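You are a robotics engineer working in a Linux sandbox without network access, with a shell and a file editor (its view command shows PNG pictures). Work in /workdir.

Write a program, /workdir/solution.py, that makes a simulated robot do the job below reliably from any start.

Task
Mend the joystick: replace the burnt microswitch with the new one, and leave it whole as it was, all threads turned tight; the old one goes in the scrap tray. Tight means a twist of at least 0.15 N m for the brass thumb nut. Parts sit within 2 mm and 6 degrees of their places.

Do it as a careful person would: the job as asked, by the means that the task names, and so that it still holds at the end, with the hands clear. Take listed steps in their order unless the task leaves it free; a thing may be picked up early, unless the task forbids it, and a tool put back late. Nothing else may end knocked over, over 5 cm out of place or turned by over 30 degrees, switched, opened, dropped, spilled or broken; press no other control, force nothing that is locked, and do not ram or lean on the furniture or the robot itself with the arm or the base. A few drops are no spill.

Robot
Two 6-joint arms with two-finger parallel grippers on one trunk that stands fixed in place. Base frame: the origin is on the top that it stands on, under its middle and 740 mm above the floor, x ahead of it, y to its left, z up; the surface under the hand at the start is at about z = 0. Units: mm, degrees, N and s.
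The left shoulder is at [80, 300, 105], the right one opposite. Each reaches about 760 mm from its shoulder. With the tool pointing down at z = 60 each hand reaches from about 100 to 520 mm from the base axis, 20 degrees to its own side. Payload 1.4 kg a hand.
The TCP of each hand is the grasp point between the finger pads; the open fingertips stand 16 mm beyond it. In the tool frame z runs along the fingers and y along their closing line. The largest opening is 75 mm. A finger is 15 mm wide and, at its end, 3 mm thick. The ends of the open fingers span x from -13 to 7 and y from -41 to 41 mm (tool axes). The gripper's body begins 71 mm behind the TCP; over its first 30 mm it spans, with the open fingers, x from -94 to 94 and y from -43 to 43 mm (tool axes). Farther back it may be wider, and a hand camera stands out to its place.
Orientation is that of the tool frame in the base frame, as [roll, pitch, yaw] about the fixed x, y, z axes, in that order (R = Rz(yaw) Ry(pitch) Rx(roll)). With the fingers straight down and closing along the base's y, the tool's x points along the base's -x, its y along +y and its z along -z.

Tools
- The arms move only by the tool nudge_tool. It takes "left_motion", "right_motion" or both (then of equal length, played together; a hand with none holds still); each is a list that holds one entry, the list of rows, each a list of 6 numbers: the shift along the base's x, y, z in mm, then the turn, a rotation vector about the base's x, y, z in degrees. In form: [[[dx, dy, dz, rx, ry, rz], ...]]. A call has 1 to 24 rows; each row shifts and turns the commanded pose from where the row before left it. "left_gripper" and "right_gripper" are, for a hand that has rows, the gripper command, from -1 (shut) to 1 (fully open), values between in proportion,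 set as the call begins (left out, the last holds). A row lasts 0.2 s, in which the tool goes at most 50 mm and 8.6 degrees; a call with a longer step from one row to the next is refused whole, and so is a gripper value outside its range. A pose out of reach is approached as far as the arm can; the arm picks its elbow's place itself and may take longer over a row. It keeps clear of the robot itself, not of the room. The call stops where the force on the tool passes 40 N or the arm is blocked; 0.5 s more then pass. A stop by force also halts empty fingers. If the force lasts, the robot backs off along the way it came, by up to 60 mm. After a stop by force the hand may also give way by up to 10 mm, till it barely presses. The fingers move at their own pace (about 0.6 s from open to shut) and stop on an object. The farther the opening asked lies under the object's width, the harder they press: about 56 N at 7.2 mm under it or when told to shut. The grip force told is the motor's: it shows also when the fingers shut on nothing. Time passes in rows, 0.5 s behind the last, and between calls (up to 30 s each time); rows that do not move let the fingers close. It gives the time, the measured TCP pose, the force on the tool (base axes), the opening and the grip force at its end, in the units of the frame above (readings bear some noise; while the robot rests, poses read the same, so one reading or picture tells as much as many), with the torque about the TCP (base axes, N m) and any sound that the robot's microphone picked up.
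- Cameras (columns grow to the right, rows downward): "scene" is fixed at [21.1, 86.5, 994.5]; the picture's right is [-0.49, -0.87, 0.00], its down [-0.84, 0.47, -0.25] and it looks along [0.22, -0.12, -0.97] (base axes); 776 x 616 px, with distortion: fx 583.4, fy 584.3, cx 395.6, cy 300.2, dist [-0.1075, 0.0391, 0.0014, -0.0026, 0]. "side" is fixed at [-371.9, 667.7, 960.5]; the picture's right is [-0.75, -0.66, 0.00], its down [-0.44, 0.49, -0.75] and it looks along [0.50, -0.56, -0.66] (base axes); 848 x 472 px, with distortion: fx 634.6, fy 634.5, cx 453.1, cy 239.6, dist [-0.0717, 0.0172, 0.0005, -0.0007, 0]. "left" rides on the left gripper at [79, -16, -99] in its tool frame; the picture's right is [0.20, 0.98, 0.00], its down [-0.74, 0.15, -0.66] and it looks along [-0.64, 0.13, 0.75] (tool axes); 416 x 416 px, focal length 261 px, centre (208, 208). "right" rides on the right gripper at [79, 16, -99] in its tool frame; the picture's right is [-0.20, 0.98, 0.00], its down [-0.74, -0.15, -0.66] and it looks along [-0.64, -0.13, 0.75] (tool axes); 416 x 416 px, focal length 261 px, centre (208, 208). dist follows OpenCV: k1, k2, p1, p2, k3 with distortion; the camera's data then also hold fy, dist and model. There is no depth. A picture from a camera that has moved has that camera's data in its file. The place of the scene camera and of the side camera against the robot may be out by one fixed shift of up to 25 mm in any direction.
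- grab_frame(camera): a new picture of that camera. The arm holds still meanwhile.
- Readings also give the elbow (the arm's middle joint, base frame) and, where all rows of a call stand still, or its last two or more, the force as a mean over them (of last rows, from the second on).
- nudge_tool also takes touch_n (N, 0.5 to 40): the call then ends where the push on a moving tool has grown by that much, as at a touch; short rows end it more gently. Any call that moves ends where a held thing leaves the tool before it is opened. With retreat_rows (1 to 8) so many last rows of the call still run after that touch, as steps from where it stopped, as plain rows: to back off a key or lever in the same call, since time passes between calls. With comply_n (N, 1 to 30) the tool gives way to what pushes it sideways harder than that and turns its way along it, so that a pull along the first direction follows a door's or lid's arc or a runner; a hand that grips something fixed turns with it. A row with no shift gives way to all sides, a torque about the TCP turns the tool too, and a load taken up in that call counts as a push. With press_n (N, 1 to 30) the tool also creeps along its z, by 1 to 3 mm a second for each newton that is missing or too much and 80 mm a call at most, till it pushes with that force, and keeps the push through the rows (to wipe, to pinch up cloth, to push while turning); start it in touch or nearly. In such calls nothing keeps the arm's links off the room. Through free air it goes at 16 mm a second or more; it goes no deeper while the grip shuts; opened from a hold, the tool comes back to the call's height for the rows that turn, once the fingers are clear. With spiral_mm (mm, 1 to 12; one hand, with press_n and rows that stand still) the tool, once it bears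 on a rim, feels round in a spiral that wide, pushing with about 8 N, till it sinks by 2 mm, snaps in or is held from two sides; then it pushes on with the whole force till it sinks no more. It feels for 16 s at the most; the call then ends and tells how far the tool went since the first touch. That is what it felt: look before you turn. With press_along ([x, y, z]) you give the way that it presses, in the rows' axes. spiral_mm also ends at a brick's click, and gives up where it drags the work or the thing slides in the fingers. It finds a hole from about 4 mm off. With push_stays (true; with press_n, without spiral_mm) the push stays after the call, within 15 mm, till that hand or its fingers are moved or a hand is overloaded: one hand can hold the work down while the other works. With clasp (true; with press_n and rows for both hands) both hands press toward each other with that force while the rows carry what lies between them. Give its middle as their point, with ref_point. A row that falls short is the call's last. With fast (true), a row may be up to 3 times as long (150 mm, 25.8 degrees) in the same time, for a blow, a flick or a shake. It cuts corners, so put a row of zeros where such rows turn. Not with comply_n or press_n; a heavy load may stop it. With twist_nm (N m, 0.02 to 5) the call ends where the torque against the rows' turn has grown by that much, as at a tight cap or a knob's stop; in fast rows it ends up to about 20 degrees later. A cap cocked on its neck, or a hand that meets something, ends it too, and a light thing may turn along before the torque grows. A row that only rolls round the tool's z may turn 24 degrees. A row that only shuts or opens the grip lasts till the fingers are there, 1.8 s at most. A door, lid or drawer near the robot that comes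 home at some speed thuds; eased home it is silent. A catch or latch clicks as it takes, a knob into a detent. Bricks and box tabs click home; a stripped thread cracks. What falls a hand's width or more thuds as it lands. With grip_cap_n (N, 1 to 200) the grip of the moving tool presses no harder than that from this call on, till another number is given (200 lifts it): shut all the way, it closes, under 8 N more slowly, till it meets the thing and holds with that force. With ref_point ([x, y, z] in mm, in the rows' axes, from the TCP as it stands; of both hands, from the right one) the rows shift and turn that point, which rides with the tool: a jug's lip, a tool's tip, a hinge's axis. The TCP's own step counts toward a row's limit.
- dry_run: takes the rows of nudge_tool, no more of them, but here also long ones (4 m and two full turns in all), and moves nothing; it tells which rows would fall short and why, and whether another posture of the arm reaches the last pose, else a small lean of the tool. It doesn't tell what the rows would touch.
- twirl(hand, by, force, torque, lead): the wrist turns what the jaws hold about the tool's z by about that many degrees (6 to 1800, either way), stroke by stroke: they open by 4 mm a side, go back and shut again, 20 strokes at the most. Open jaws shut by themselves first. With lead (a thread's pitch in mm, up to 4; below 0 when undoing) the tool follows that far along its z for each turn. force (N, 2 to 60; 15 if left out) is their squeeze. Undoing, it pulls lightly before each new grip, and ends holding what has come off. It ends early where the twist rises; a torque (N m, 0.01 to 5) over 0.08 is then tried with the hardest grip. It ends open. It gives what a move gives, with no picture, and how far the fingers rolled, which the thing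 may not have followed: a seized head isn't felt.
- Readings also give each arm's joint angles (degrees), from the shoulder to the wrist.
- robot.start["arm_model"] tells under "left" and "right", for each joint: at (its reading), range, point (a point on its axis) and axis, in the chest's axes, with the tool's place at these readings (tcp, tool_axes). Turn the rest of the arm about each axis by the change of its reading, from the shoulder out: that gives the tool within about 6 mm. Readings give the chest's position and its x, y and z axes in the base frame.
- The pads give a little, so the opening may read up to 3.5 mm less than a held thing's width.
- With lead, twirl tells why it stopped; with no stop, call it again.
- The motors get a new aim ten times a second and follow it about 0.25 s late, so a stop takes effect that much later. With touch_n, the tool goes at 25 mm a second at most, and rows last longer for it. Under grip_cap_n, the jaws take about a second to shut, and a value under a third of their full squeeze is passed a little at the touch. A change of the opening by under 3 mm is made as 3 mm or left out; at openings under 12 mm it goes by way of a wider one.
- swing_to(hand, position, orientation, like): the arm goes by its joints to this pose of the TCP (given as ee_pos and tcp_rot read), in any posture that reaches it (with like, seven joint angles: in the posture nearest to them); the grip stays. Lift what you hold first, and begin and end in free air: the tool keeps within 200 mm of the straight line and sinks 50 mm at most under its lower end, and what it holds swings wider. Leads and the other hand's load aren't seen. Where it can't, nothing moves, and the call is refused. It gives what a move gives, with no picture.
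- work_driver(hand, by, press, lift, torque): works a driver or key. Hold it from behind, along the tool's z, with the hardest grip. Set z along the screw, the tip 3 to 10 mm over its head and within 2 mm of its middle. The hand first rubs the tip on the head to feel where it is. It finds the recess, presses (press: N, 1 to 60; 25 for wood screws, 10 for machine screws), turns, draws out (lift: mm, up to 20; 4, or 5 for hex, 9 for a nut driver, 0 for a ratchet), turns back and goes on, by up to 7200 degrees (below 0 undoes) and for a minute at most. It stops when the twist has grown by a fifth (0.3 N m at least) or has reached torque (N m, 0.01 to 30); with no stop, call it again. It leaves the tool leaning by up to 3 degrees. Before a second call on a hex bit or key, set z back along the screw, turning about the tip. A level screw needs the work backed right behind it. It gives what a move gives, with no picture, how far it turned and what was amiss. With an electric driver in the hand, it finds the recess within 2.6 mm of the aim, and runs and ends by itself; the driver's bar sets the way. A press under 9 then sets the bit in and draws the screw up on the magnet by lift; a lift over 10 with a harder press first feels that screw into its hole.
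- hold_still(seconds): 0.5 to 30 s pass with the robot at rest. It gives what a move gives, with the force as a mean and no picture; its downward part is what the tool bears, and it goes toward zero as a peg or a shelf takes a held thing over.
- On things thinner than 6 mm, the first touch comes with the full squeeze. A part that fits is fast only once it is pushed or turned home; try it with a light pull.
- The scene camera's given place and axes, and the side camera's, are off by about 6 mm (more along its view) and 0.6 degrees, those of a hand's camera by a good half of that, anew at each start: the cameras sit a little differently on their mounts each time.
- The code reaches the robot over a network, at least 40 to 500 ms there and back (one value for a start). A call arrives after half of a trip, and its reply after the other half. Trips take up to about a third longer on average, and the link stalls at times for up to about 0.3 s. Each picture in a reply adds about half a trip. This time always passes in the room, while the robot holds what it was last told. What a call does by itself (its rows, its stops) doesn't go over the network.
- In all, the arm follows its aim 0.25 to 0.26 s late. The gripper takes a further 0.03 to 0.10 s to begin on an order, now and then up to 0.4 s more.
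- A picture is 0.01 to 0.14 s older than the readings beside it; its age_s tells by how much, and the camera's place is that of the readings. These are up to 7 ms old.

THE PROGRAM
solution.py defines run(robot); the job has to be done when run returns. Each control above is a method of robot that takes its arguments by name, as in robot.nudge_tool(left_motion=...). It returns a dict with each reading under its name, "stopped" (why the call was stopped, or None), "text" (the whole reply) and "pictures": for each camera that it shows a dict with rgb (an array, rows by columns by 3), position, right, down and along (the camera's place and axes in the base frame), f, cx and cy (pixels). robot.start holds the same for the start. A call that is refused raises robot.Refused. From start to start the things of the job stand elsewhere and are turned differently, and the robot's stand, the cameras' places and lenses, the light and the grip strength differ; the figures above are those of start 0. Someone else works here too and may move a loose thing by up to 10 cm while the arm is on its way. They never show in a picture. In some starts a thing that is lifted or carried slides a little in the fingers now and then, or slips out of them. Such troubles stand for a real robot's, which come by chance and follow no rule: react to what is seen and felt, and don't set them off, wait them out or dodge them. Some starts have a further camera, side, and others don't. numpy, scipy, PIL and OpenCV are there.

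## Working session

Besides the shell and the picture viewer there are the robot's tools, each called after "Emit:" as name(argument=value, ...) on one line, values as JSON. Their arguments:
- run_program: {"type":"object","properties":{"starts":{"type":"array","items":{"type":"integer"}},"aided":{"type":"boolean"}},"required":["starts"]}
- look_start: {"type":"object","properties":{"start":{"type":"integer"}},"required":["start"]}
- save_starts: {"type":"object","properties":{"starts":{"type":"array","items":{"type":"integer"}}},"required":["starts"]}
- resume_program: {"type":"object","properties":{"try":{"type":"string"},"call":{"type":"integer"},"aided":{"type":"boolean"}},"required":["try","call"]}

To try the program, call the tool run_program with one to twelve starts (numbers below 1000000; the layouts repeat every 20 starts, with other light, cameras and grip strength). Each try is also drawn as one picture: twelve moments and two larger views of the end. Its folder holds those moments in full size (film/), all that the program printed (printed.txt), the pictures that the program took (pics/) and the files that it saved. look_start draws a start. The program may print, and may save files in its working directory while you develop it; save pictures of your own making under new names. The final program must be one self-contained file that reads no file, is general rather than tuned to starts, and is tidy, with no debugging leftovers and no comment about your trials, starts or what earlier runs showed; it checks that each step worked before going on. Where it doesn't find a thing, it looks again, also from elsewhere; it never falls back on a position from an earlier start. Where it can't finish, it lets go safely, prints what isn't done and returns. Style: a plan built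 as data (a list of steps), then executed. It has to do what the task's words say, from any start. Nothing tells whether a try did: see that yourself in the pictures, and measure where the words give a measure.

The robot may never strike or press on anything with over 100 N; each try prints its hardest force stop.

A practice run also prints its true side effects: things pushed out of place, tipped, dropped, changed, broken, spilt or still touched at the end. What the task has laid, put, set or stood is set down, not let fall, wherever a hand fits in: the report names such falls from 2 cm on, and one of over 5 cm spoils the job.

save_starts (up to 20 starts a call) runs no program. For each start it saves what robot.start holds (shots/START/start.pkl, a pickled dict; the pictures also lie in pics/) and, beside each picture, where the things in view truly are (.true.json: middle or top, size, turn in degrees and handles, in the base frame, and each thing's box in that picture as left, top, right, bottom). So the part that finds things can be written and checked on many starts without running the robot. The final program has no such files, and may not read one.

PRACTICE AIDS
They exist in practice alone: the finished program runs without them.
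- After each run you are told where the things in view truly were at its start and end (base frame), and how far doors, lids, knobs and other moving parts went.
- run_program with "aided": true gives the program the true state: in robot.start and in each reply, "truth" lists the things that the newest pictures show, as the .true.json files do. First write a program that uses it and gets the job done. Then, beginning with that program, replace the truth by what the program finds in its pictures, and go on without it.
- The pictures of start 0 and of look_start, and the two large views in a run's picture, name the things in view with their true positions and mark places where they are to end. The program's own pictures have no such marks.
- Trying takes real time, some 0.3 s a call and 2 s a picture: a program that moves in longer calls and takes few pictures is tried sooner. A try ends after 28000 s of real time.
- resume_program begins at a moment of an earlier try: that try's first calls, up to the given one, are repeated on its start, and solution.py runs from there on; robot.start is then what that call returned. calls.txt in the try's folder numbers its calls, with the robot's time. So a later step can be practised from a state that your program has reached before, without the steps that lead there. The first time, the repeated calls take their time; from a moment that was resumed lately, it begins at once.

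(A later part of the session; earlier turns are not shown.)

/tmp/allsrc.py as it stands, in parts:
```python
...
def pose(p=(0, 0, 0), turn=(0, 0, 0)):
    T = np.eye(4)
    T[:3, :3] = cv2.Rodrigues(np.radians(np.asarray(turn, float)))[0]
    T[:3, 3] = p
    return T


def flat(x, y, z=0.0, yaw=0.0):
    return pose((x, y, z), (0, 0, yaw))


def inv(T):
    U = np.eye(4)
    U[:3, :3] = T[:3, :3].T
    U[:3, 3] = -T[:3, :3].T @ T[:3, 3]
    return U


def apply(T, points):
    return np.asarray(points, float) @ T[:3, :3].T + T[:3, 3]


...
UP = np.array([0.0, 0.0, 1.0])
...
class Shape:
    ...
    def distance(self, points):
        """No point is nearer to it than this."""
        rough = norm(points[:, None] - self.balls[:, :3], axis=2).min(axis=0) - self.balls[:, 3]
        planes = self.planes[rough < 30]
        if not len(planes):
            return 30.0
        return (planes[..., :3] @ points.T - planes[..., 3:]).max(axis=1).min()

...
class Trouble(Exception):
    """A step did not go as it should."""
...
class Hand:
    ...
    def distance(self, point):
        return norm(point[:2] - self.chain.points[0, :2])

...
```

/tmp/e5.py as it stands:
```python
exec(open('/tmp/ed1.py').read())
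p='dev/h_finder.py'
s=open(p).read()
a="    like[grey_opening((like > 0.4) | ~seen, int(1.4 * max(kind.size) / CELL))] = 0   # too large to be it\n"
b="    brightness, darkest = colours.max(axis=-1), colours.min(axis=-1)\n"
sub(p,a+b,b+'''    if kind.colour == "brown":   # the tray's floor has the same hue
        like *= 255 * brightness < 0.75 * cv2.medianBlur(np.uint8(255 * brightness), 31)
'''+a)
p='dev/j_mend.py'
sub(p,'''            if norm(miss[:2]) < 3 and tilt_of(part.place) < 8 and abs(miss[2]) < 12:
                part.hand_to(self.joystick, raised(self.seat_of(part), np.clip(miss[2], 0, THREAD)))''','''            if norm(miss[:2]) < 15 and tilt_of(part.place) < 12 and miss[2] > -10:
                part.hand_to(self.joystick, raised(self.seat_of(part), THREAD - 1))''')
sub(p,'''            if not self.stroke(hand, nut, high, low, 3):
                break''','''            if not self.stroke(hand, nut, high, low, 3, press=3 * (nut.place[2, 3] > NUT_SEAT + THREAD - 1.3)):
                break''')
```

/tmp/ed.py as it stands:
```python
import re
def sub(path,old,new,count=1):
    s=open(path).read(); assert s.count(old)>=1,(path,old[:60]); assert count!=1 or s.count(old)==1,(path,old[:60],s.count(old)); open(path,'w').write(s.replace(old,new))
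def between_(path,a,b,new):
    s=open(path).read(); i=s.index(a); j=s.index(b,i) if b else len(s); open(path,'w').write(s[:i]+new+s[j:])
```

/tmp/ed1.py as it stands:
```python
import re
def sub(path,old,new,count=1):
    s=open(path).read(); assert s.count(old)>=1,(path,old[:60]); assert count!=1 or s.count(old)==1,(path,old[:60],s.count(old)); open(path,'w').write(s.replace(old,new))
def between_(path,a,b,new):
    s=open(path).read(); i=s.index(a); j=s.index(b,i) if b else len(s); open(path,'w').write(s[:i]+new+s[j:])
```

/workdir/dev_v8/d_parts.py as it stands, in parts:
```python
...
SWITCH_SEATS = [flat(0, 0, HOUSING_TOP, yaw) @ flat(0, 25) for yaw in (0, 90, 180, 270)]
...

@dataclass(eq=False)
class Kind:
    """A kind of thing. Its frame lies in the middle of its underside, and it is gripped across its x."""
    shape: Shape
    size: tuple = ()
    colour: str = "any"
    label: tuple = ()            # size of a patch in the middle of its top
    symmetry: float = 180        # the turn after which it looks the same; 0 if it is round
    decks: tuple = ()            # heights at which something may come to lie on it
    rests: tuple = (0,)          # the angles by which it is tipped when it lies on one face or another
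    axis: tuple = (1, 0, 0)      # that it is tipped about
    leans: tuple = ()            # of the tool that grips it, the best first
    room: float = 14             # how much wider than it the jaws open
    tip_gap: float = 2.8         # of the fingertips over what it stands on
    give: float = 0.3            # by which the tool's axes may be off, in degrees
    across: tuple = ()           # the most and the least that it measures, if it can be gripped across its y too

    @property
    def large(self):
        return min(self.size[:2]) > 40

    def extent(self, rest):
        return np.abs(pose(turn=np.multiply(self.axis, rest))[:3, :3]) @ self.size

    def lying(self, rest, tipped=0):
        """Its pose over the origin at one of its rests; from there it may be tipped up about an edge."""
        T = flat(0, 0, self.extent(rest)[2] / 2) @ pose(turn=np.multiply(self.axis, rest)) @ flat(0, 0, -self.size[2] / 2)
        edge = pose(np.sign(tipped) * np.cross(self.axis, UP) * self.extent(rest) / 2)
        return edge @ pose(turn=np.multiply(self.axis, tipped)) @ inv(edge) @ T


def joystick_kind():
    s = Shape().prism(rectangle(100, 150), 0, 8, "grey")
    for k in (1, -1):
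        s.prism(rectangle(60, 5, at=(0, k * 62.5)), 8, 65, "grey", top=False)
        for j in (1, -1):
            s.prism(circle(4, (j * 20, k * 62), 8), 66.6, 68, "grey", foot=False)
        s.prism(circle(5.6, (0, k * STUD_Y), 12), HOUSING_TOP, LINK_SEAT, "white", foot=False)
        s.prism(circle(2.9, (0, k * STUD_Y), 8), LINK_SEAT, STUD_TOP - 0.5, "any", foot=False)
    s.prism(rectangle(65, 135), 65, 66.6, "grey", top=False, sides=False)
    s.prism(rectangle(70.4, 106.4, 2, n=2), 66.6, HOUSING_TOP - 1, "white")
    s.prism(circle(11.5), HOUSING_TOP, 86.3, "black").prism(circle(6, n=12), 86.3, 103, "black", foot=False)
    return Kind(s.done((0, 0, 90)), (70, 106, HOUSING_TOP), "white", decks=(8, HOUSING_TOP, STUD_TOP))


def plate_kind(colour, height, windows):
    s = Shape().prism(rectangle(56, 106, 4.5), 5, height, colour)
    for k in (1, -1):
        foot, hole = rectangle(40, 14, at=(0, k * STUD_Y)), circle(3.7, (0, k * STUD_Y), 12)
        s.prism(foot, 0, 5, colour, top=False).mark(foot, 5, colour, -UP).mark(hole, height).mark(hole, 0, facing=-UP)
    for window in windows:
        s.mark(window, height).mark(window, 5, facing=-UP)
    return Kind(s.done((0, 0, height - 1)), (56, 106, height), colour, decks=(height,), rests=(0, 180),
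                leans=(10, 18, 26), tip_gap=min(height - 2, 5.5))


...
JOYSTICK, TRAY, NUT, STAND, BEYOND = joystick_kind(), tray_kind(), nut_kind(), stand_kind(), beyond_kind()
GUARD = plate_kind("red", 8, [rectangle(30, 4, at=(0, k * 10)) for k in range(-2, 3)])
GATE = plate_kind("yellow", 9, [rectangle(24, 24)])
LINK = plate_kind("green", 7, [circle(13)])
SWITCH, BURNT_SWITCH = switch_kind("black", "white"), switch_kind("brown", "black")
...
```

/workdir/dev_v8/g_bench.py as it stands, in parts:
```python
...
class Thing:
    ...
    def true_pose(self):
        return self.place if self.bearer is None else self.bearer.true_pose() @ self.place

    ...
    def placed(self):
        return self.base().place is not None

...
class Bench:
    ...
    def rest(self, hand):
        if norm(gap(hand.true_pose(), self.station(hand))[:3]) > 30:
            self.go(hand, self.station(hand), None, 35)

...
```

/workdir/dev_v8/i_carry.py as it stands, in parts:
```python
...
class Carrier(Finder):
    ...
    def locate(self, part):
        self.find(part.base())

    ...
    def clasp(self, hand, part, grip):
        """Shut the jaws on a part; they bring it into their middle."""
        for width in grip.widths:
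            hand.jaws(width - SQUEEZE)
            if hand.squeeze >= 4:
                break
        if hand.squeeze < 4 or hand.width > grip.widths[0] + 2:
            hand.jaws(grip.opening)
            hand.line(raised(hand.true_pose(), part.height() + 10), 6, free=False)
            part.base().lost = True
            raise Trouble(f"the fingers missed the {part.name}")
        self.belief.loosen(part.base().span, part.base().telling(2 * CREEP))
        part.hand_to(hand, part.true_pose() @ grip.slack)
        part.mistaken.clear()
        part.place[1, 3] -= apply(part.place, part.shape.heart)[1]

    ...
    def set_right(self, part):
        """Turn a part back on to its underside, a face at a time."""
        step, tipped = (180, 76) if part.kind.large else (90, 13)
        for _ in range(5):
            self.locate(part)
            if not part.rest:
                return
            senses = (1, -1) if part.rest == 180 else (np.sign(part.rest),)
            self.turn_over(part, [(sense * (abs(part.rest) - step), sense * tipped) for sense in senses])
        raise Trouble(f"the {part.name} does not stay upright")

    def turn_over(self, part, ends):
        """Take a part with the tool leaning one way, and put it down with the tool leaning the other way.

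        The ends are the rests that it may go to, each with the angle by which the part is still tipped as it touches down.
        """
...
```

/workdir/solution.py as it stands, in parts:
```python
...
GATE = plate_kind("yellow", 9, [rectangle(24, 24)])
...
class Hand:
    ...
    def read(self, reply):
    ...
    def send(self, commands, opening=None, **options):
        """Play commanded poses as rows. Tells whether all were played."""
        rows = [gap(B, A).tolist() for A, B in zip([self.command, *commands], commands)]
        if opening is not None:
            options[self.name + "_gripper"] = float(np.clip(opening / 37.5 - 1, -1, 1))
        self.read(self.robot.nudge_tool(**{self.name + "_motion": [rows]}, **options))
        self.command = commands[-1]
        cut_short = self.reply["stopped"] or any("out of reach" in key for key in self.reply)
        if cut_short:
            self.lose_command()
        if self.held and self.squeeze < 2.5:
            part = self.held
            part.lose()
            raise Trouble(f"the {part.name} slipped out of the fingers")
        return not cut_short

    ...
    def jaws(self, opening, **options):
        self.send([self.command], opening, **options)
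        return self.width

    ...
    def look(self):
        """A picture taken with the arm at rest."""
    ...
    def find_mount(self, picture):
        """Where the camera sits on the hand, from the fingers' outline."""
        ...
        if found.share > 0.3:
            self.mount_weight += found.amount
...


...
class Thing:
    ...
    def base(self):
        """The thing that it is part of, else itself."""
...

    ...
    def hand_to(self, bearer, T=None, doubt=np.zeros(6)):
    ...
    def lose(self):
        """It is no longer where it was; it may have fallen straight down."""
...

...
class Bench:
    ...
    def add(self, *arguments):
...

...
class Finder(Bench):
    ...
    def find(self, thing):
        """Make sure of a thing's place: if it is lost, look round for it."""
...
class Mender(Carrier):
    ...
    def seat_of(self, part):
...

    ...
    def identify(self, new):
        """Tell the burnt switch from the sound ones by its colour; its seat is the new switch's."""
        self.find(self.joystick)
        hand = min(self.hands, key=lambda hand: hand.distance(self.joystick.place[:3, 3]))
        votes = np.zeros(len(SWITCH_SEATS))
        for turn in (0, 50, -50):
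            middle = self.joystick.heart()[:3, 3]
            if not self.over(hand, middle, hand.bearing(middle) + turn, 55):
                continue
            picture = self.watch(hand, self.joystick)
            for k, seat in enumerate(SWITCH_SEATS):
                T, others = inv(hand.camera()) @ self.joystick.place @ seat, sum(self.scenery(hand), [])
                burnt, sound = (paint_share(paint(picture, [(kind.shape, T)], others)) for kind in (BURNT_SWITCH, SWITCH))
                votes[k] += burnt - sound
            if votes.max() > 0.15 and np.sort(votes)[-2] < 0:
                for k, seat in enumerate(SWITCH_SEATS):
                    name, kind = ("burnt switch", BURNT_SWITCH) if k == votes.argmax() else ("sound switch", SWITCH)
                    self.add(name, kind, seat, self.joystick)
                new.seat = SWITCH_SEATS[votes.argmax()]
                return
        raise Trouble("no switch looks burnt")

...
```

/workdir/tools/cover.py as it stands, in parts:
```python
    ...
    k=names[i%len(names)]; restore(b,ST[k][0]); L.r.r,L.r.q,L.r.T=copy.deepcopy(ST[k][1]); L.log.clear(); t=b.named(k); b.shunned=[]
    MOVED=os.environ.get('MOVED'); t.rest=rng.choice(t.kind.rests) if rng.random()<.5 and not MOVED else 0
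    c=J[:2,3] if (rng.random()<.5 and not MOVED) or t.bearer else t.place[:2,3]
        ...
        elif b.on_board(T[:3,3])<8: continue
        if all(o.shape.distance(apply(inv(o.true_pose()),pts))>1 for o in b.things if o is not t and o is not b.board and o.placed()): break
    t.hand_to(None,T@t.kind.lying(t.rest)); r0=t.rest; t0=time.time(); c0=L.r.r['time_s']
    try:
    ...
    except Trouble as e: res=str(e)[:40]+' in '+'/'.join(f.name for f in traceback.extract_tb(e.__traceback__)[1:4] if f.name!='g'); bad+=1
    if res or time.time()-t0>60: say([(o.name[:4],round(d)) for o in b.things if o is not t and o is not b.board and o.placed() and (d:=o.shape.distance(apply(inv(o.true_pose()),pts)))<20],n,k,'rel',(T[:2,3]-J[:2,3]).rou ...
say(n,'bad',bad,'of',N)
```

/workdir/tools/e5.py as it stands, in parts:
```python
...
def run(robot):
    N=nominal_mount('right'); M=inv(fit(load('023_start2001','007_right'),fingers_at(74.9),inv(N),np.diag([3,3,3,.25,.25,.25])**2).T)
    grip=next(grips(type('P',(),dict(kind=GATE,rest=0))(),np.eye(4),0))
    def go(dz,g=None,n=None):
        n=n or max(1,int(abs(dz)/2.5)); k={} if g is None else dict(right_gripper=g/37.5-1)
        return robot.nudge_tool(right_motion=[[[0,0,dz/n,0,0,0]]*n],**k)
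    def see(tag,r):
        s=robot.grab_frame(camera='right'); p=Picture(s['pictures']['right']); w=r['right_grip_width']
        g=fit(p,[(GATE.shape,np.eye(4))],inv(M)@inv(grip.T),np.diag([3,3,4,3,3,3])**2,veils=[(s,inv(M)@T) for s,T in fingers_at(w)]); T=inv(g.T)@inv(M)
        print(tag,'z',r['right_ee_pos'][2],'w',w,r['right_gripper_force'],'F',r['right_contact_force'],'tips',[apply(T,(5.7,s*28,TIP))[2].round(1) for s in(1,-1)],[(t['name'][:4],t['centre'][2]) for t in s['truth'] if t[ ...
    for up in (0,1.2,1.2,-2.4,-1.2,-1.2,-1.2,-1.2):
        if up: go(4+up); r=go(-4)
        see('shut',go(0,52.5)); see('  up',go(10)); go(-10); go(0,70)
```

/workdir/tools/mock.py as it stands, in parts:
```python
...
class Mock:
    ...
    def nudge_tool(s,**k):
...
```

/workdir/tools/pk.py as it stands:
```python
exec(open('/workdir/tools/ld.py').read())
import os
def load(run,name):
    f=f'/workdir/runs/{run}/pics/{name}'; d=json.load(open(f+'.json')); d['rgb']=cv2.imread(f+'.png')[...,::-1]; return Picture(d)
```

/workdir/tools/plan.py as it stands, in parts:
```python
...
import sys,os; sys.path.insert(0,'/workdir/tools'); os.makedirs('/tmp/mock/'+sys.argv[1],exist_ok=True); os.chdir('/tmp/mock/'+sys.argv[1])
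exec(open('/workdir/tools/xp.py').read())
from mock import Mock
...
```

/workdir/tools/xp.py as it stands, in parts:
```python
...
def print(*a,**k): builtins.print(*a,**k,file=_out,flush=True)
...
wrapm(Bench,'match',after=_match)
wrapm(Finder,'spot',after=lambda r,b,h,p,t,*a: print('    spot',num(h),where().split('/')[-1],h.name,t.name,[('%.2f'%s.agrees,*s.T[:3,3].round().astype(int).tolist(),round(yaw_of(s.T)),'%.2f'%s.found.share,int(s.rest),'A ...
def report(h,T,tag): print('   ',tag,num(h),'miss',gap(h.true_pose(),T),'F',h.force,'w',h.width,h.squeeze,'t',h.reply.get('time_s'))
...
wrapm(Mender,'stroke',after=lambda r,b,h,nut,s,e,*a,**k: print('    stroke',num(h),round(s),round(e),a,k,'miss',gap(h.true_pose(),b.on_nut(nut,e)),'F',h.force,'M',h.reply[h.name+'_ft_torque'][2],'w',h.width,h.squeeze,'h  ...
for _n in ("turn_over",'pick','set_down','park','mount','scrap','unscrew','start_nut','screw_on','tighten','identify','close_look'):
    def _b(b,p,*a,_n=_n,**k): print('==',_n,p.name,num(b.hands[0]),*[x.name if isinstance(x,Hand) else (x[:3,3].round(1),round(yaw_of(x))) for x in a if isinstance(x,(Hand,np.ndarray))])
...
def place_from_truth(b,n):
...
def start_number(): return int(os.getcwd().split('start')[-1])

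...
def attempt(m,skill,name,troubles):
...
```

View /workdir/out/m.png

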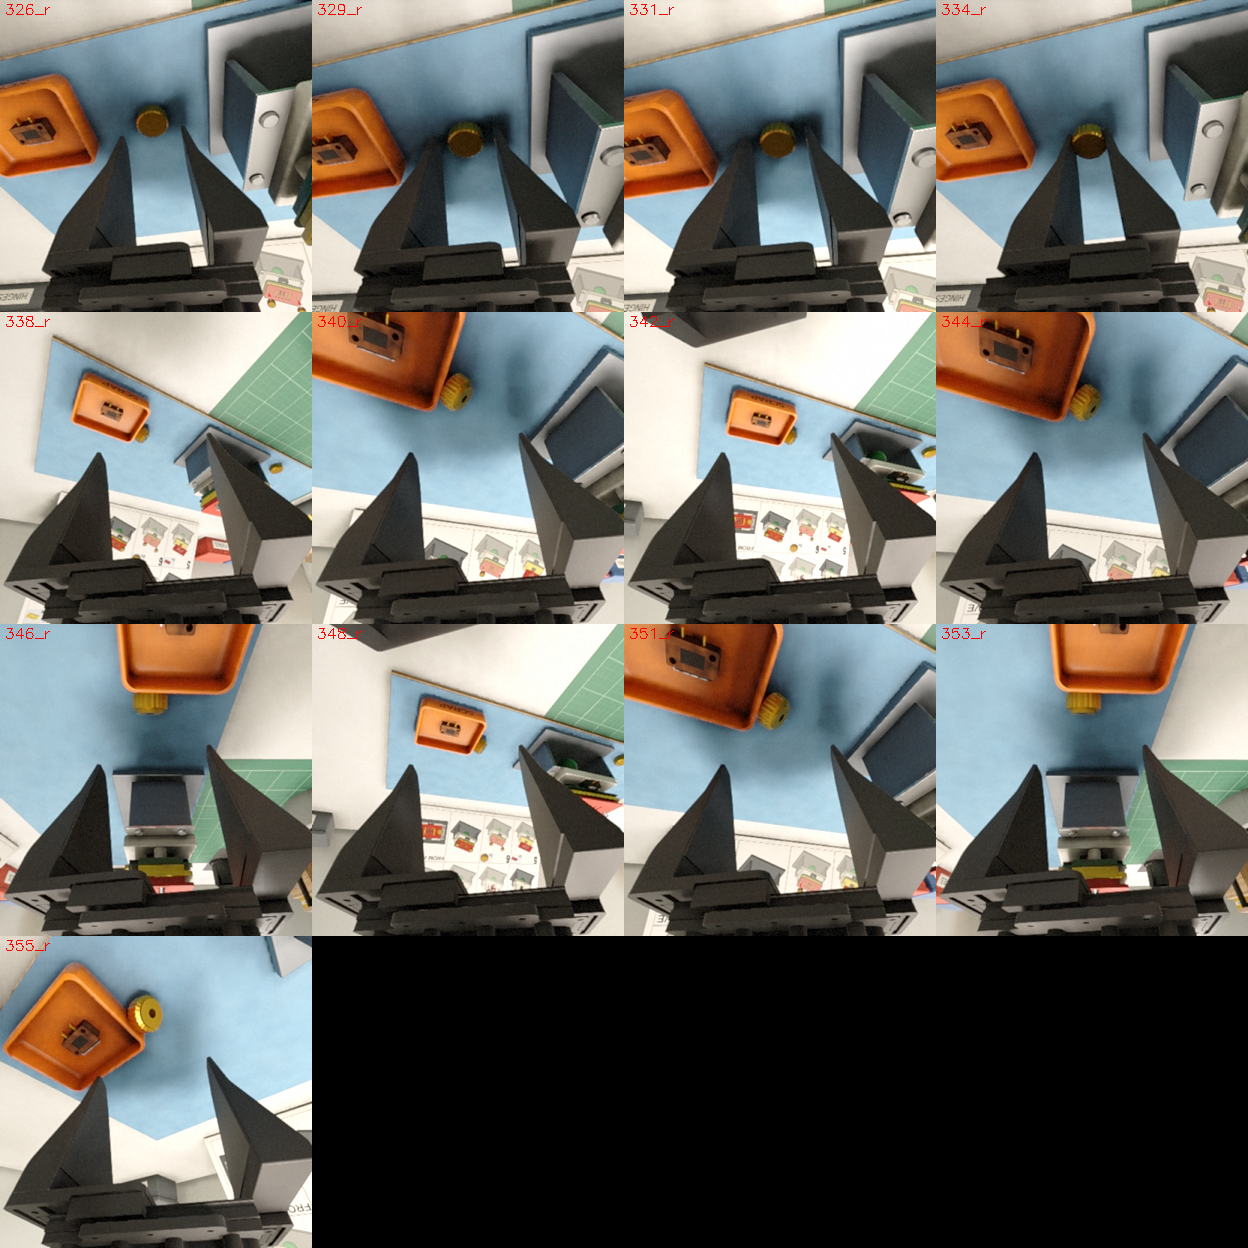

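```bash
cd /workdir && grep -n "rest\b\|rests\|\.axis\|lying(\|extent(" dev/[a-w]_*.py | grep -v "def rest\|self.rest(" | cut -c1-190; cat tools/mock.py; cat tools/fnd.py
```

```text
dev/d_parts.py:48:OTHER_ELBOW, ELBOW_ROOM = np.array([95, -316, 368]), 145   # of the arm that rests; the wrist stays that far from it
dev/d_parts.py:75:    rests: tuple = (0,)          # the angles by which it is tipped when it lies on one face or another
dev/d_parts.py:87:    def extent(self, rest):
dev/d_parts.py:88:        return np.abs(pose(turn=np.multiply(self.axis, rest))[:3, :3]) @ self.size
dev/d_parts.py:90:    def lying(self, rest, tipped=0):
dev/d_parts.py:91:        """Its pose over the origin at one of its rests; from there it may be tipped up about an edge."""
dev/d_parts.py:92:        T = flat(0, 0, self.extent(rest)[2] / 2) @ pose(turn=np.multiply(self.axis, rest)) @ flat(0, 0, -self.size[2] / 2)
dev/d_parts.py:93:        edge = pose(np.sign(tipped) * np.cross(self.axis, UP) * self.extent(rest) / 2)
dev/d_parts.py:94:        return edge @ pose(turn=np.multiply(self.axis, tipped)) @ inv(edge) @ T
dev/d_parts.py:118:    return Kind(s.done((0, 0, height - 1)), (56, 106, height), colour, decks=(height,), rests=(0, 180),
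dev/d_parts.py:132:                rests=(0, 180, 90, -90), axis=(0, 1, 0), leans=(14, 22, 6, 30, -8, 38, -20), room=10, across=(24, 16))
dev/d_parts.py:139:    return Kind(s.done((0, 0, 10)), (24, 24, 12.5), "brass", symmetry=0, rests=(0, 180, 90, -90),
dev/f_hand.py:262:        """A picture taken with the arm at rest."""
dev/g_bench.py:17:        self.seat, self.rest = place.copy() if bearer else None, 0
dev/g_bench.py:46:        self.hand_to(None, flat(*self.true_pose()[:2, 3], BOARD_TOP) @ self.kind.lying(self.rest))
dev/g_bench.py:50:        return self.kind.extent(self.rest)[2]
dev/g_bench.py:54:        return T @ inv(self.kind.lying(self.rest))
dev/g_bench.py:58:        axes = np.abs(self.kind.lying(self.rest)[:3, :3]) if self.rest else np.eye(3)
dev/g_bench.py:90:        rest = [t for t in self.things if t not in left_out and t.placed() and not t.base().lost]
dev/g_bench.py:91:        standing = [(t.shape, to_camera @ t.true_pose()) for t in rest if t.bearer is not hand]
dev/g_bench.py:92:        carried = [(t.shape, to_camera @ t.true_pose()) for t in rest if t.bearer is hand]
dev/g_bench.py:224:        """Take a hand to a pose, after the other one has gone to its rest."""
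dev/h_finder.py:95:    """How a thing may lie: at which of its rests, where, and whether that may be aslant, at any height."""
dev/h_finder.py:96:    rest: float
dev/h_finder.py:163:                yield from (Sighting(rest, T @ flat(0, 0, -top / 2) @ kind.lying(rest), True) for rest in kind.rests)
dev/h_finder.py:171:                for rest in kind.rests if thing.placed() else (0,):
dev/h_finder.py:172:                    height = top + (kind.extent(rest)[2] - kind.size[2]) / 2
dev/h_finder.py:173:                    turns = range(0, 360, 45) if rest % 180 else range(0, max(kind.symmetry, 1), 180)
dev/h_finder.py:176:                        for slant in SLANTS if aslant and not (kind.large or rest % 180) else SLANTS[:1]:
dev/h_finder.py:177:                            yield Sighting(rest, flat(*p, yaw + turn) @ slant @ kind.lying(rest), aslant)
dev/h_finder.py:181:        before, thing.place, thing.rest, thing.lost = (thing.place, thing.rest, thing.lost), sighting.guess, sighting.rest, False
dev/h_finder.py:183:        tilt, turn = (6 if thing.kind.large else 8) if sighting.aslant else 1.5, 15 if sighting.rest % 180 else 6
dev/h_finder.py:198:            sighting.agrees *= 0.9 ** (sighting.aslant + (sighting.rest != before[1] and not thing.kind.large))
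dev/h_finder.py:200:        level = flat(*ground[:2, 3], thing.footing(sighting.guess)[2, 3], yaw_of(ground)) @ thing.kind.lying(thing.rest)
dev/h_finder.py:202:        thing.place, thing.rest, thing.lost = before
dev/h_finder.py:207:        sightings = [s for s in (*self.guesses(hand, picture, thing), *(Sighting(s.rest, s.T, s.aslant) for s in earlier))
dev/h_finder.py:244:                sighting, thing.rest = sightings[0], sightings[0].rest
dev/i_carry.py:38:    tip_gap = lowest if part.rest else min(kind.tip_gap, 3.5) if manner else kind.tip_gap
dev/i_carry.py:40:        line, ground, slack = flat(0, 0, 0, side)[:3, 1], kind.lying(part.rest), np.eye(4)
dev/i_carry.py:118:        """Where on the board a part would lie well apart from all else: (cost, pose), the nearest first and densest.
dev/i_carry.py:137:                       for T, turn, U in product(free, (0, 180), poses or [part.kind.lying(part.rest)])]
dev/i_carry.py:247:            if not part.rest:
dev/i_carry.py:249:            senses = (1, -1) if part.rest == 180 else (np.sign(part.rest),)
dev/i_carry.py:250:            self.turn_over(part, [(sense * (abs(part.rest) - step), sense * tipped) for sense in senses])
dev/i_carry.py:256:        The ends are the rests that it may go to, each with the angle by which the part is still tipped as it touches down.
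dev/i_carry.py:258:        poses = [part.kind.lying(*end) for end in ends]
dev/i_carry.py:265:        part.rest = ends[k][0]
dev/i_carry.py:266:        self.release(hand, None, ground @ part.kind.lying(part.rest))
dev/i_carry.py:269:    def fold_down(self, hand, ground, rest, tipped):
dev/i_carry.py:277:            point = apply(ground @ part.kind.lying(rest, tipped * (1 - 0.88 * share)), tip) - 3 * UP
dev/j_mend.py:112:        goal = self.fetch(part, lambda: [(0, self.tray.place @ flat(0, 0, TRAY_FLOOR, yaw) @ part.kind.lying(part.rest))
import pickle,sys,runpy,numpy as np,os
sys.path.insert(0,'/workdir/tools')
from kin0 import Arm
from scipy.spatial.transform import Rotation as Rot
class Mock:
    class Refused(Exception): pass
    def __init__(s,n):
        s.start=pickle.load(open(f'/workdir/shots/{n}/start.pkl','rb')); s.r=dict(s.start)
        s.arm={h:Arm(s.start,h) for h in('left','right')}
        s.q={h:s.arm[h].at.copy() for h in s.arm}; s.T={h:s.arm[h].T0.copy() for h in s.arm}
    def nudge_tool(s,**k):
        r=dict(s.r); r['pictures']={}; r['text']=''; r['stopped']=None
        for h in s.arm:
            if h+'_motion' in k:
                rows=k[h+'_motion'][0]; assert 1<=len(rows)<=24; r['time_s']=round(r['time_s']+.2*len(rows)+.8,1)
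                for w in rows:
                    w=np.array(w,float); m=3 if k.get('fast') else 1; assert np.linalg.norm(w[:3])<=50*m and (np.linalg.norm(w[3:])<=8.6*m),w
                    s.T[h][:3,3]+=w[:3]; s.T[h][:3,:3]=Rot.from_rotvec(w[3:],degrees=True).as_matrix()@s.T[h][:3,:3]
                    s.q[h]=s.arm[h].ik(s.T[h],s.q[h])
                r[h+'_ee_pos']=s.T[h][:3,3].round(1).tolist(); r[h+'_tcp_rot']=Rot.from_matrix(s.T[h][:3,:3]).as_euler('xyz',degrees=True).round(1).tolist()
                r[h+'_joint angles']=np.insert(s.q[h],2,0).round(1).tolist()
                if h+'_gripper' in k: r[h+'_grip_width']=max((k[h+'_gripper']+1)*37.5+2,22); r[h+'_gripper_force']=15
        s.r=r; return r
    def grab_frame(s,camera): return {'pictures':{camera:s.start['pictures'][camera]},'text':'taken','stopped':None}
    def __getattr__(s,n): return lambda **k: dict(s.r)
if __name__=='__main__':
    os.environ['MOCK']=sys.argv[1]; os.makedirs('/tmp/mock',exist_ok=True); os.chdir('/tmp/mock')
    g=runpy.run_path('/workdir/solution.py'); g['run'](Mock(int(sys.argv[1])))
# offline: spot() on recorded search pictures against the truth. usage: fnd.py RUN_startS [name-part] [call numbers]
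import sys; _a=sys.argv[:]; __name__='x'
exec(open('/workdir/tools/shots.py').read())
KEY={'new switch':'microswitch','burnt switch':'burnt','left nut':'brass','right nut':'brass','dust guard':'dust','gate plate':'gate','link board':'link','scrap tray':'scrap','joystick':'joystick'}
st,log,S=load(_a[1]); nums=[int(a) for a in _a[3:]]
for s in S:
    if not any(k in s['tag'] for k in('find','close_look','survey')) or (nums and s['n'] not in nums): continue
    b,h,pic=bench(s)
    if b.board.place is None or b.beyond.place is None: continue
    for t in b.things:
        if not t.lost or t.name not in KEY or (len(_a)>2 and _a[2] not in t.name): continue
        t0=time.time(); r=b.spot(h,pic,t)
        tr=[(np.round(x['centre']).astype(int).tolist(),round(x.get('yaw',0)),x.get('tilt')) for x in s['truth'] or [] if KEY[t.name] in x['name'] and 'centre' in x and (t.name!='new switch' or (x['centre'][2]<80 and 'burnt' not in x['name']))]
        say(s['n'],s['tag'][-10:],t.name,'%.1fs'%(time.time()-t0),tr,'|',*['%.2f%s r%d%s y%d n%d s%.2f c%.2f'%(x.agrees,x.T[:3,3].round().astype(int).tolist(),x.rest,'A%d'%tilt_of(x.T) if x.aslant else '',yaw_of(x.T),x.found.amount,getattr(x,'so',9),x.found.outline.contrast()) for x in r[:3]])
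```

```bash
cd /workdir && python3 - <<'E'
import sys; sys.path.insert(0,'/tmp')
from ed import *
P='dev/d_parts.py'
sub(P,'''@dataclass(eq=False)
class Kind:''','''@dataclass(frozen=True)
class Rest:
    """A way to lie on one face or another: tipped by this angle about the thing's own x (axis 0) or y (axis 1)."""
    angle: float = 0
    axis: int = 0


UPRIGHT, OVERTURNED = Rest(), Rest(180)


@dataclass(eq=False)
class Kind:''')
sub(P,'''    rests: tuple = (0,)          # the angles by which it is tipped when it lies on one face or another
    axis: tuple = (1, 0, 0)      # that it is tipped about
''','''    rests: tuple = (UPRIGHT,)
''')
between_(P,'    def extent(self, rest):','def joystick_kind','''    def extent(self, rest):
        x, y, z = self.size
        return np.abs(pose(turn=np.eye(3)[rest.axis] * rest.angle)[:3, :3]) @ (x, max((y, *self.across)), z)

    def lying(self, rest, tipped=0):
        """Its pose over the origin at one of its rests; from there it may be tipped up about an edge."""
        axis, extent = np.eye(3)[rest.axis], self.extent(rest)
        T = flat(0, 0, extent[2] / 2) @ pose(turn=axis * rest.angle) @ flat(0, 0, -self.size[2] / 2)
        edge = pose(np.sign(tipped) * np.cross(axis, UP) * extent / 2)
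        return edge @ pose(turn=axis * tipped) @ inv(edge) @ T


''')
sub(P,'rests=(0, 180),\n','rests=(UPRIGHT, OVERTURNED),\n')
sub(P,'''                rests=(0, 180, 90, -90), axis=(0, 1, 0), leans=(14, 22, 6, 30, -8, 38, -20), room=10, across=(24, 16))''',
'''                rests=(UPRIGHT, Rest(180, 1), Rest(90), Rest(-90), Rest(90, 1), Rest(-90, 1)),
                leans=(14, 22, 6, 30, -8, 38, -20), room=10, across=(24, 16))''')
sub(P,'symmetry=0, rests=(0, 180, 90, -90),\n','symmetry=0, rests=(UPRIGHT, OVERTURNED, Rest(90), Rest(-90)),\n')
sub(P,'tip_gap=min(height - 2, 5.5))','tip_gap=min(height - 2, 5.5))')
G='dev/g_bench.py'
sub(G,'place.copy() if bearer else None, 0','place.copy() if bearer else None, UPRIGHT')
sub(G,'if self.rest else np.eye(3)','if self.rest.angle else np.eye(3)')
H='dev/h_finder.py'
sub(H,'    rest: float\n','    rest: Rest\n')
sub(H,'if thing.placed() else (0,):','if thing.placed() else (UPRIGHT,):')
sub(H,'range(0, 360, 45) if rest % 180','range(0, 360, 45) if rest.angle % 180')
sub(H,'(kind.large or rest % 180)','(kind.large or rest.angle % 180)')
sub(H,'15 if sighting.rest % 180','15 if sighting.rest.angle % 180')
C='dev/i_carry.py'
sub(C,'lowest if part.rest else','lowest if part.rest.angle else')
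between_(C,'        step, tipped = (180, 76)','        raise Trouble(f"the {part.name} does not stay','''        for _ in range(5):
            self.locate(part)
            angle, axis = part.rest.angle, part.rest.axis
            if not angle:
                return
            if part.kind.large:
                self.turn_over(part, [(UPRIGHT, 76), (UPRIGHT, -76)])
            elif angle == 180:
                self.turn_over(part, [(Rest(90, axis), 13), (Rest(-90, axis), -13)])
            else:
                self.turn_over(part, [(Rest(0, axis), np.sign(angle) * tipped) for tipped in (15, 40)])
''')
sub(C,'        part.rest = ends[k][0]\n','        part.rest = ends[k][0] if ends[k][0].angle else UPRIGHT\n')
E
sed -i 's/int(s.rest)/(s.rest.angle,s.rest.axis)/' tools/xp.py
python3 - <<'E'
import sys; sys.path.insert(0,'/tmp')
from ed import *
sub('/workdir/tools/cover.py',"t.rest=rng.choice(t.kind.rests) if rng.random()<.5 and not MOVED else 0","HUG=os.environ.get('HUG'); t.rest=t.kind.rests[rng.integers(len(t.kind.rests))] if rng.random()<(.8 if HUG else .5) and not MOVED else UPRIGHT")
sub('/workdir/tools/cover.py',"""        if all(o.shape.distance(apply(inv(o.true_pose()),pts))>1 for o in b.things if o is not t and o is not b.board and o.placed()): break
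""","""        dd=min(o.shape.distance(apply(inv(o.true_pose()),pts)) for o in b.things if o is not t and o is not b.board and o.placed())
        if .3<dd<(float(HUG) if HUG else 99): break
    if os.environ.get('AT'): x,y,yaw,ri=eval(os.environ['AT']); T=flat(x,y,10,yaw); t.rest=t.kind.rests[ri]; pts=apply(T@t.kind.lying(t.rest),t.shape.mid)
""")
sub('/workdir/tools/cover.py',"'rest',r0,'->',t.rest,","'rest',(r0.angle,r0.axis),'->',t.rest.angle,")
E
export OMP_NUM_THREADS=1; (AT="258,-168,0,2" timeout 200 python3 tools/cover.py 7 1 1 lef;  AT="258,-172,0,3" timeout 200 python3 tools/cover.py 7 1 1 lef;) 2>&1 | tail -5 | cut -c1-220 & (AT="140,96,26,2" timeout 200 python3 tools/cover.py 6 1 1 new) 2>&1 | tail -5 | cut -c1-220; wait
```

```text
6 bad 0 of 1
7 bad 0 of 1
7 bad 0 of 1
```

```bash
cd /workdir && export OMP_NUM_THREADS=1; (HUG=4 timeout 560 python3 tools/cover.py 7 1 16 lef new) 2>&1 | tail -15 | cut -c1-220 & (HUG=4 timeout 560 python3 tools/cover.py 6 2 16 lef new bur) 2>&1 | tail -15 | cut -c1-220; wait
```

```text
[('dust', 0)] 6 burnt switch rel [-41. 116.] z 10.0 yaw 65 rest (180, 1) -> 180 no hand can take the burnt switch to its in scrap/fetch cpu 2 t 0
6 bad 1 of 16
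[('joys', 2)] 7 left nut rel [-4. 89.] z 10.0 yaw 117 rest (-90, 0) -> -90 no hand can take the left nut to its pla in start_nut/set_right cpu 2 t 0
7 bad 1 of 16
```

```bash
cd /workdir && python3 - <<'E'
import sys; sys.path.insert(0,'/tmp')
from ed import *
between_('tools/e5.py','    for up in (0,1.2',None,'''    for up in (3.2,1.0,1.0,1.0):
        go(4+up); r=go(-4)
        see('shut',go(0,52.5)); see('  up',go(9)); go(-9); go(0,70)
    go(1); go(-4); see('shut',go(0,52.5)); see('  up',go(40))
    r=robot.nudge_tool(right_motion=[[[30,0,5,0,0,5]]*3+[[-30,0,-5,0,0,-5]]*3]); see('swung',r)
''')
sub('tools/e5.py',"[(t['name'][:4],t['centre'][2]) for","[(t['name'][:4],t['centre'][2],t['tilt']) for")
sub('tools/e5.py',"dict(kind=GATE,rest=0)","dict(kind=GATE,rest=UPRIGHT)")
E
echo "exec(open('/workdir/tools/e5.py').read())" > solution.py
```

```text
(no output)
```

Emit:
resume_program(try="023_start2001", call=161, aided=true)

```text
start 2001: the program ran to its end; ended at 405 s after 40 calls; force stops 0; side effects: lv gate is still touched; picture: runs/025_start2001/film.png
truly, at the start (base frame, mm): microswitch middle [83.0, 51.0, 5.0], turned 141.0 degrees; microswitch middle [198.0, -34.0, 93.0], turned 0.0 degrees; link board middle [198.0, -60.0, 101.0], turned -90.0 degrees; gate plate middle [198.0, -60.0, 109.0], turned -90.0 degrees; dust guard middle [198.0, -60.0, 118.0], turned -90.0 degrees; brass thumb nut middle [198.0, -15.0, 128.0], turned -90.0 degrees; brass thumb nut middle [198.0, -105.0, 128.0], turned -90.0 degrees; burnt microswitch middle [172.0, -60.0, 93.0], turned 90.0 degrees; scrap tray top [188.0, -186.0, 14.0], turned 4.0 degrees; duster middle [249.0, 385.0, 23.0], its own corners [[237.0, 473.0, 25.0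], [230.0, 387.0, 5.0], [210.0, 329.0, 10.0], [328.0, 386.0, 6.0]], 19% lying open; rag tub middle [240.0, 385.0, 20.0], turned -90.0 degrees; fuses case middle [617.0, 292.0, 32.0], turned -92.0 degrees; scrap tray middle [188.0, -186.0, 21.0], turned 4.0 degrees; joystick leaflet middle [564.0, -85.0, 133.0], turned -90.0 degrees; springs case middle [610.0, 460.0, 32.0], turned -87.0 degrees; joystick kit board middle [270.0, -60.0, 5.0], turned -90.0 degrees
truly, at the end (base frame, mm): microswitch middle [83.0, 51.0, 5.0], turned 141.0 degrees; microswitch middle [197.0, -34.0, 93.0], turned 0.0 degrees; link board middle [197.0, -60.0, 101.0], turned -90.0 degrees; gate plate middle [199.0, -59.0, 146.0], turned -90.0 degrees; dust guard middle [313.0, 9.0, 14.0], turned -90.0 degrees; brass thumb nut middle [300.0, -92.0, 17.0], turned -152.0 degrees; burnt microswitch middle [171.0, -60.0, 93.0], turned 90.0 degrees; scrap tray top [188.0, -186.0, 14.0], turned 4.0 degrees; arcade joystick middle [198.0, -60.0, 70.0], turned -90.0 degrees; duster middle [249.0, 385.0, 23.0], its own corners [[237.0, 473.0, 25.0], [230.0, 387.0, 5.0], [210.0, 329.0, 10.0], [328.0, 386.0, 6.0]], 19% lying open; joystick kit board middle [270.0, -60.0, 5.0], turned -90.0 degrees; rag tub middle [240.0, 385.0, 20.0], turned -90.0 degrees; scrap tray middle [188.0, -186.0, 21.0], turned 4.0 degrees; springs case middle [610.0, 460.0, 32.0], turned -87.0 degrees; fuses case middle [617.0, 292.0, 32.0], turned -92.0 degrees; joystick leaflet middle [564.0, -85.0, 133.0], turned -90.0 degrees
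shut z 130.3 w 55.0 23.3 F [-0.1, -1.0, -0.1] tips [np.float64(5.9), np.float64(6.4)] [('link', 101.0, 0), ('gate', 109.0, 0)]
  up z 136.1 w 55.0 23.6 F [-0.1, 0.3, 0.1] tips [np.float64(5.9), np.float64(6.5)] [('link', 101.0, 0), ('gate', 115.0, 0)]
shut z 130.8 w 55.0 22.7 F [-0.6, 0.5, 0.1] tips [np.float64(6.5), np.float64(6.6)] [('link', 101.0, 0), ('gate', 109.0, 0)]
  up z 136.9 w 55.0 22.3 F [-0.4, -1.1, -1.6] tips [np.float64(6.4), np.float64(6.6)] [('link', 101.0, 0), ('gate', 115.0, 0)]
shut z 132.2 w 55.0 23.6 F [-0.4, 2.0, -0.8] tips [np.float64(7.9), np.float64(8.0)] [('link', 101.0, 0), ('gate', 109.0, 0)]
  up z 138.4 w 55.0 23.8 F [-0.5, -1.4, -0.9] tips [np.float64(7.8), np.float64(8.0)] [('link', 101.0, 0), ('gate', 115.0, 0)]
shut z 132.6 w 55.0 22.4 F [-0.5, 0.1, 0.1] tips [np.float64(8.2), np.float64(8.4)] [('link', 101.0, 0), ('gate', 109.0, 0)]
  up z 138.6 w 55.0 22.5 F [-1.2, -1.3, -0.6] tips [np.float64(8.2), np.float64(8.4)] [('link', 101.0, 0), ('gate', 115.0, 0)]
shut z 130.4 w 55.0 22.8 F [0.0, 0.5, 1.3] tips [np.float64(6.3), np.float64(6.6)] [('link', 101.0, 0), ('gate', 109.0, 0)]
  up z 167.6 w 55.0 22.7 F [-0.5, -1.1, -1.7] tips [np.float64(6.5), np.float64(6.5)] [('link', 101.0, 0), ('gate', 146.0, 0)]
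swung z 167.7 w 55.0 22.8 F [1.1, 0.3, 0.8] tips [np.float64(6.5), np.float64(6.4)] [('link', 101.0, 0), ('gate', 146.0, 1)]
```

```bash
cd /workdir && python3 - <<'E'
import sys; sys.path.insert(0,'/tmp')
from ed import *
P='dev/d_parts.py'
sub(P,'''    give: float = 0.3 ''','''    stack_gap: float = 2.8       # likewise in the joystick, where the pads must not take the part under it along
    give: float = 0.3 ''')
sub(P,'def plate_kind(colour, height, windows):','def plate_kind(colour, height, stack_gap, windows):')
sub(P,'tip_gap=min(height - 2, 5.5))','tip_gap=min(height - 2, 5.5), stack_gap=stack_gap)')
sub(P,'plate_kind("red", 8, ','plate_kind("red", 8, 6.7, '); sub(P,'plate_kind("yellow", 9, ','plate_kind("yellow", 9, 7, '); sub(P,'plate_kind("green", 7, ','plate_kind("green", 7, 5, ')
C='dev/i_carry.py'
sub(C,'''    tip_gap = lowest if part.rest.angle else min(kind.tip_gap, 3.5) if manner else kind.tip_gap
''','''    tip_gap = lowest if part.rest.angle else min(kind.tip_gap, 3.5) if manner else kind.tip_gap
    if isinstance(part.bearer, Thing) and np.allclose(start, part.true_pose()):
        tip_gap = kind.stack_gap
''')
sub(C,'''            part.base().lost = True
            raise Trouble(f"the fingers missed''','''            part.lose()
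            raise Trouble(f"the fingers missed''')
E
cat > tools/e6.py <<'E'
# resumed recoveries
exec(open('/workdir/tools/xp.py').read())
MINUTES=15
def _run(L):
    n=start_number(); L.first=L.start={**pickle.load(open(f'/workdir/shots/{n%20}/start.pkl','rb')),**L.r.start}
    b=Mender(L); place_from_truth(b,n); N=b.named; tr=(Trouble,L.Refused)
    def put(name,x,y,yaw,z=10): N(name).hand_to(None,flat(x,y,z,yaw),(2,2,.1,.1,.1,2))
    for k,seat in enumerate(SWITCH_SEATS):
        if k!=1: b.add('sound switch',SWITCH,seat,b.joystick)
    N('new switch').seat=SWITCH_SEATS[1]
    if n==2007:
        N('new switch').hand_to(b.joystick,b.seat_of(N('new switch'))); put('left nut',219,110,0); put('right nut',250,-80,0); part=N('right nut'); step='screw_on'
    if n==2006:
        put('left nut',251,216,0); put('right nut',311,202,0); put('link board',381,231,45); put('gate plate',261,289,90); put('dust guard',386,36,-3); put('new switch',200,90,0); part=N('new switch'); step='mount'
    part.lost=True
    for h in b.hands:
        h.jaws(75); h.find_mount(h.look())
    b.joystick.lost=True; b.find(b.joystick)
    print('RESULT',attempt(b,step,part.name,tr))
E
echo "exec(open('/workdir/tools/e6.py').read())" > solution.py; sed -n 290,296p runs/023_start2007/calls.txt | tr '\n' ';'; echo; sed -n 204,212p runs/023_start2006/calls.txt | tr '\n' ';'
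```

```text
290 563.9 s nudge_tool;291 566.4 s nudge_tool;292 566.6 s grab_frame;293 569.1 s nudge_tool;294 571.5 s nudge_tool;295 571.7 s grab_frame;296 576.1 s nudge_tool;
204 402.8 s nudge_tool;205 402.9 s grab_frame;206 403.7 s nudge_tool;207 406.1 s nudge_tool;208 406.2 s grab_frame;209 408.6 s nudge_tool;210 410.3 s nudge_tool;211 410.3 s grab_frame;212 418.0 s nudge_tool;
```

Emit:
resume_program(try="023_start2007", call=294, aided=true)

```text
start 2007: the program crashed; ended at 572 s after 0 calls; force stops 0; side effects: none; picture: runs/026_start2007/film.png
truly, at the start (base frame, mm): microswitch middle [279.0, 169.0, 15.0], turned 33.0 degrees; link board middle [248.0, -10.0, 101.0], turned -90.0 degrees; gate plate middle [248.0, -10.0, 109.0], turned -90.0 degrees; dust guard middle [248.0, -10.0, 118.0], turned -90.0 degrees; brass thumb nut middle [248.0, 35.0, 128.0], turned -90.0 degrees; brass thumb nut middle [248.0, -55.0, 128.0], turned -90.0 degrees; burnt microswitch middle [222.0, -10.0, 93.0], turned 90.0 degrees; scrap tray top [240.0, -225.0, 14.0], turned -90.0 degrees; duster middle [299.0, 435.0, 23.0], its own corners [[287.0, 523.0, 25.0], [280.0, 437.0, 5.0], [260.0, 379.0, 10.0], [378.0, 436.0, 6.0]], 19% lying open; scrap tray middle [240.0, -225.0, 21.0], turned -90.0 degrees; rag tub middle [290.0, 435.0, 20.0], turned -90.0 degrees; fuses case middle [667.0, 342.0, 32.0], turned -92.0 degrees; joystick kit board middle [320.0, -10.0, 5.0], turned -90.0 degrees; joystick leaflet middle [614.0, -44.0, 133.0], turned -92.0 degrees; arcade joystick middle [248.0, -10.0, 70.0], turned -90.0 degrees; springs case middle [660.0, 510.0, 32.0], turned -87.0 degrees
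truly, at the end (base frame, mm): microswitch middle [222.0, -10.0, 93.0], turned 90.0 degrees; link board middle [248.0, -11.0, 101.0], turned -90.0 degrees; gate plate middle [248.0, -11.0, 109.0], turned -90.0 degrees; dust guard middle [248.0, -11.0, 118.0], turned -90.0 degrees; brass thumb nut middle [219.0, 110.0, 17.0], turned 50.0 degrees; brass thumb nut middle [258.0, -168.0, 23.0], turned 35.0 degrees; burnt microswitch middle [241.0, -224.0, 19.0], turned 90.0 degrees; scrap tray top [240.0, -226.0, 14.0], turned -90.0 degrees; duster middle [299.0, 435.0, 23.0], its own corners [[287.0, 523.0, 25.0], [280.0, 437.0, 5.0], [260.0, 379.0, 10.0], [378.0, 436.0, 6.0]], 19% lying open; rag tub middle [290.0, 435.0, 20.0], turned -90.0 degrees; scrap tray middle [240.0, -226.0, 21.0], turned -90.0 degrees; arcade joystick middle [248.0, -10.0, 70.0], turned -90.0 degrees; joystick kit board middle [320.0, -10.0, 5.0], turned -90.0 degrees; springs case middle [660.0, 510.0, 32.0], turned -87.0 degrees; fuses case middle [667.0, 342.0, 32.0], turned -92.0 degrees
Traceback (most recent call last):
  File "<string>", line 98, in run
ValueError: max() iterable argument is empty
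```

Emit:
resume_program(try="023_start2006", call=210, aided=true)

```text
start 2006: the program crashed; ended at 419 s after 7 calls; force stops 0; side effects: none; picture: runs/027_start2006/film.png
truly, at the start (base frame, mm): microswitch middle [137.0, 99.0, 5.0], turned -165.0 degrees; link board middle [248.0, 90.0, 101.0], turned -90.0 degrees; gate plate middle [248.0, 90.0, 109.0], turned -90.0 degrees; dust guard middle [248.0, 90.0, 118.0], turned -90.0 degrees; brass thumb nut middle [248.0, 135.0, 128.0], turned -90.0 degrees; brass thumb nut middle [248.0, 45.0, 128.0], turned -90.0 degrees; burnt microswitch middle [222.0, 90.0, 93.0], turned 90.0 degrees; scrap tray top [240.0, -125.0, 14.0], turned -90.0 degrees; joystick kit board middle [320.0, 90.0, 5.0], turned -90.0 degrees; scrap tray middle [240.0, -125.0, 21.0], turned -90.0 degrees; arcade joystick middle [248.0, 90.0, 70.0], turned -90.0 degrees; duster middle [299.0, 535.0, 23.0], its own corners [[287.0, 623.0, 25.0], [280.0, 537.0, 5.0], [260.0, 479.0, 10.0], [378.0, 536.0, 6.0]], 19% lying open; rag tub middle [290.0, 535.0, 20.0], turned -90.0 degrees; hinges case middle [657.0, -415.0, 32.0], turned -95.0 degrees; fuses case middle [667.0, 442.0, 32.0], turned -92.0 degrees; joystick leaflet middle [586.0, 22.0, 133.0], turned -96.0 degrees
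truly, at the end (base frame, mm): microswitch middle [140.0, 96.0, 12.0], turned -154.0 degrees; microswitch middle [248.0, 64.0, 93.0], turned -180.0 degrees; microswitch middle [274.0, 90.0, 93.0], turned -90.0 degrees; microswitch middle [248.0, 116.0, 93.0], turned 0.0 degrees; link board middle [381.0, 231.0, 13.0], turned -45.0 degrees; gate plate middle [261.0, 289.0, 15.0], turned 0.0 degrees; dust guard middle [386.0, 36.0, 14.0], turned -93.0 degrees; brass thumb nut middle [251.0, 216.0, 17.0], turned -147.0 degrees; brass thumb nut middle [311.0, 202.0, 17.0], turned -8.0 degrees; burnt microswitch middle [240.0, -125.0, 19.0], turned 75.0 degrees; scrap tray top [240.0, -125.0, 14.0], turned -90.0 degrees; arcade joystick middle [248.0, 90.0, 70.0], turned -90.0 degrees; joystick kit board middle [320.0, 90.0, 5.0], turned -90.0 degrees; scrap tray middle [240.0, -125.0, 21.0], turned -90.0 degrees; hinges case middle [657.0, -415.0, 32.0], turned -95.0 degrees; duster middle [299.0, 535.0, 23.0], its own corners [[287.0, 623.0, 25.0], [280.0, 537.0, 5.0], [260.0, 479.0, 10.0], [378.0, 536.0, 6.0]], 19% lying open
Traceback (most recent call last):
  File "<string>", line 98, in run
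  File "<string>", line 17, in save
_pickle.PicklingError: Can't pickle <class '<run_path>.Rest'>: import of module '<run_path>' failed
```

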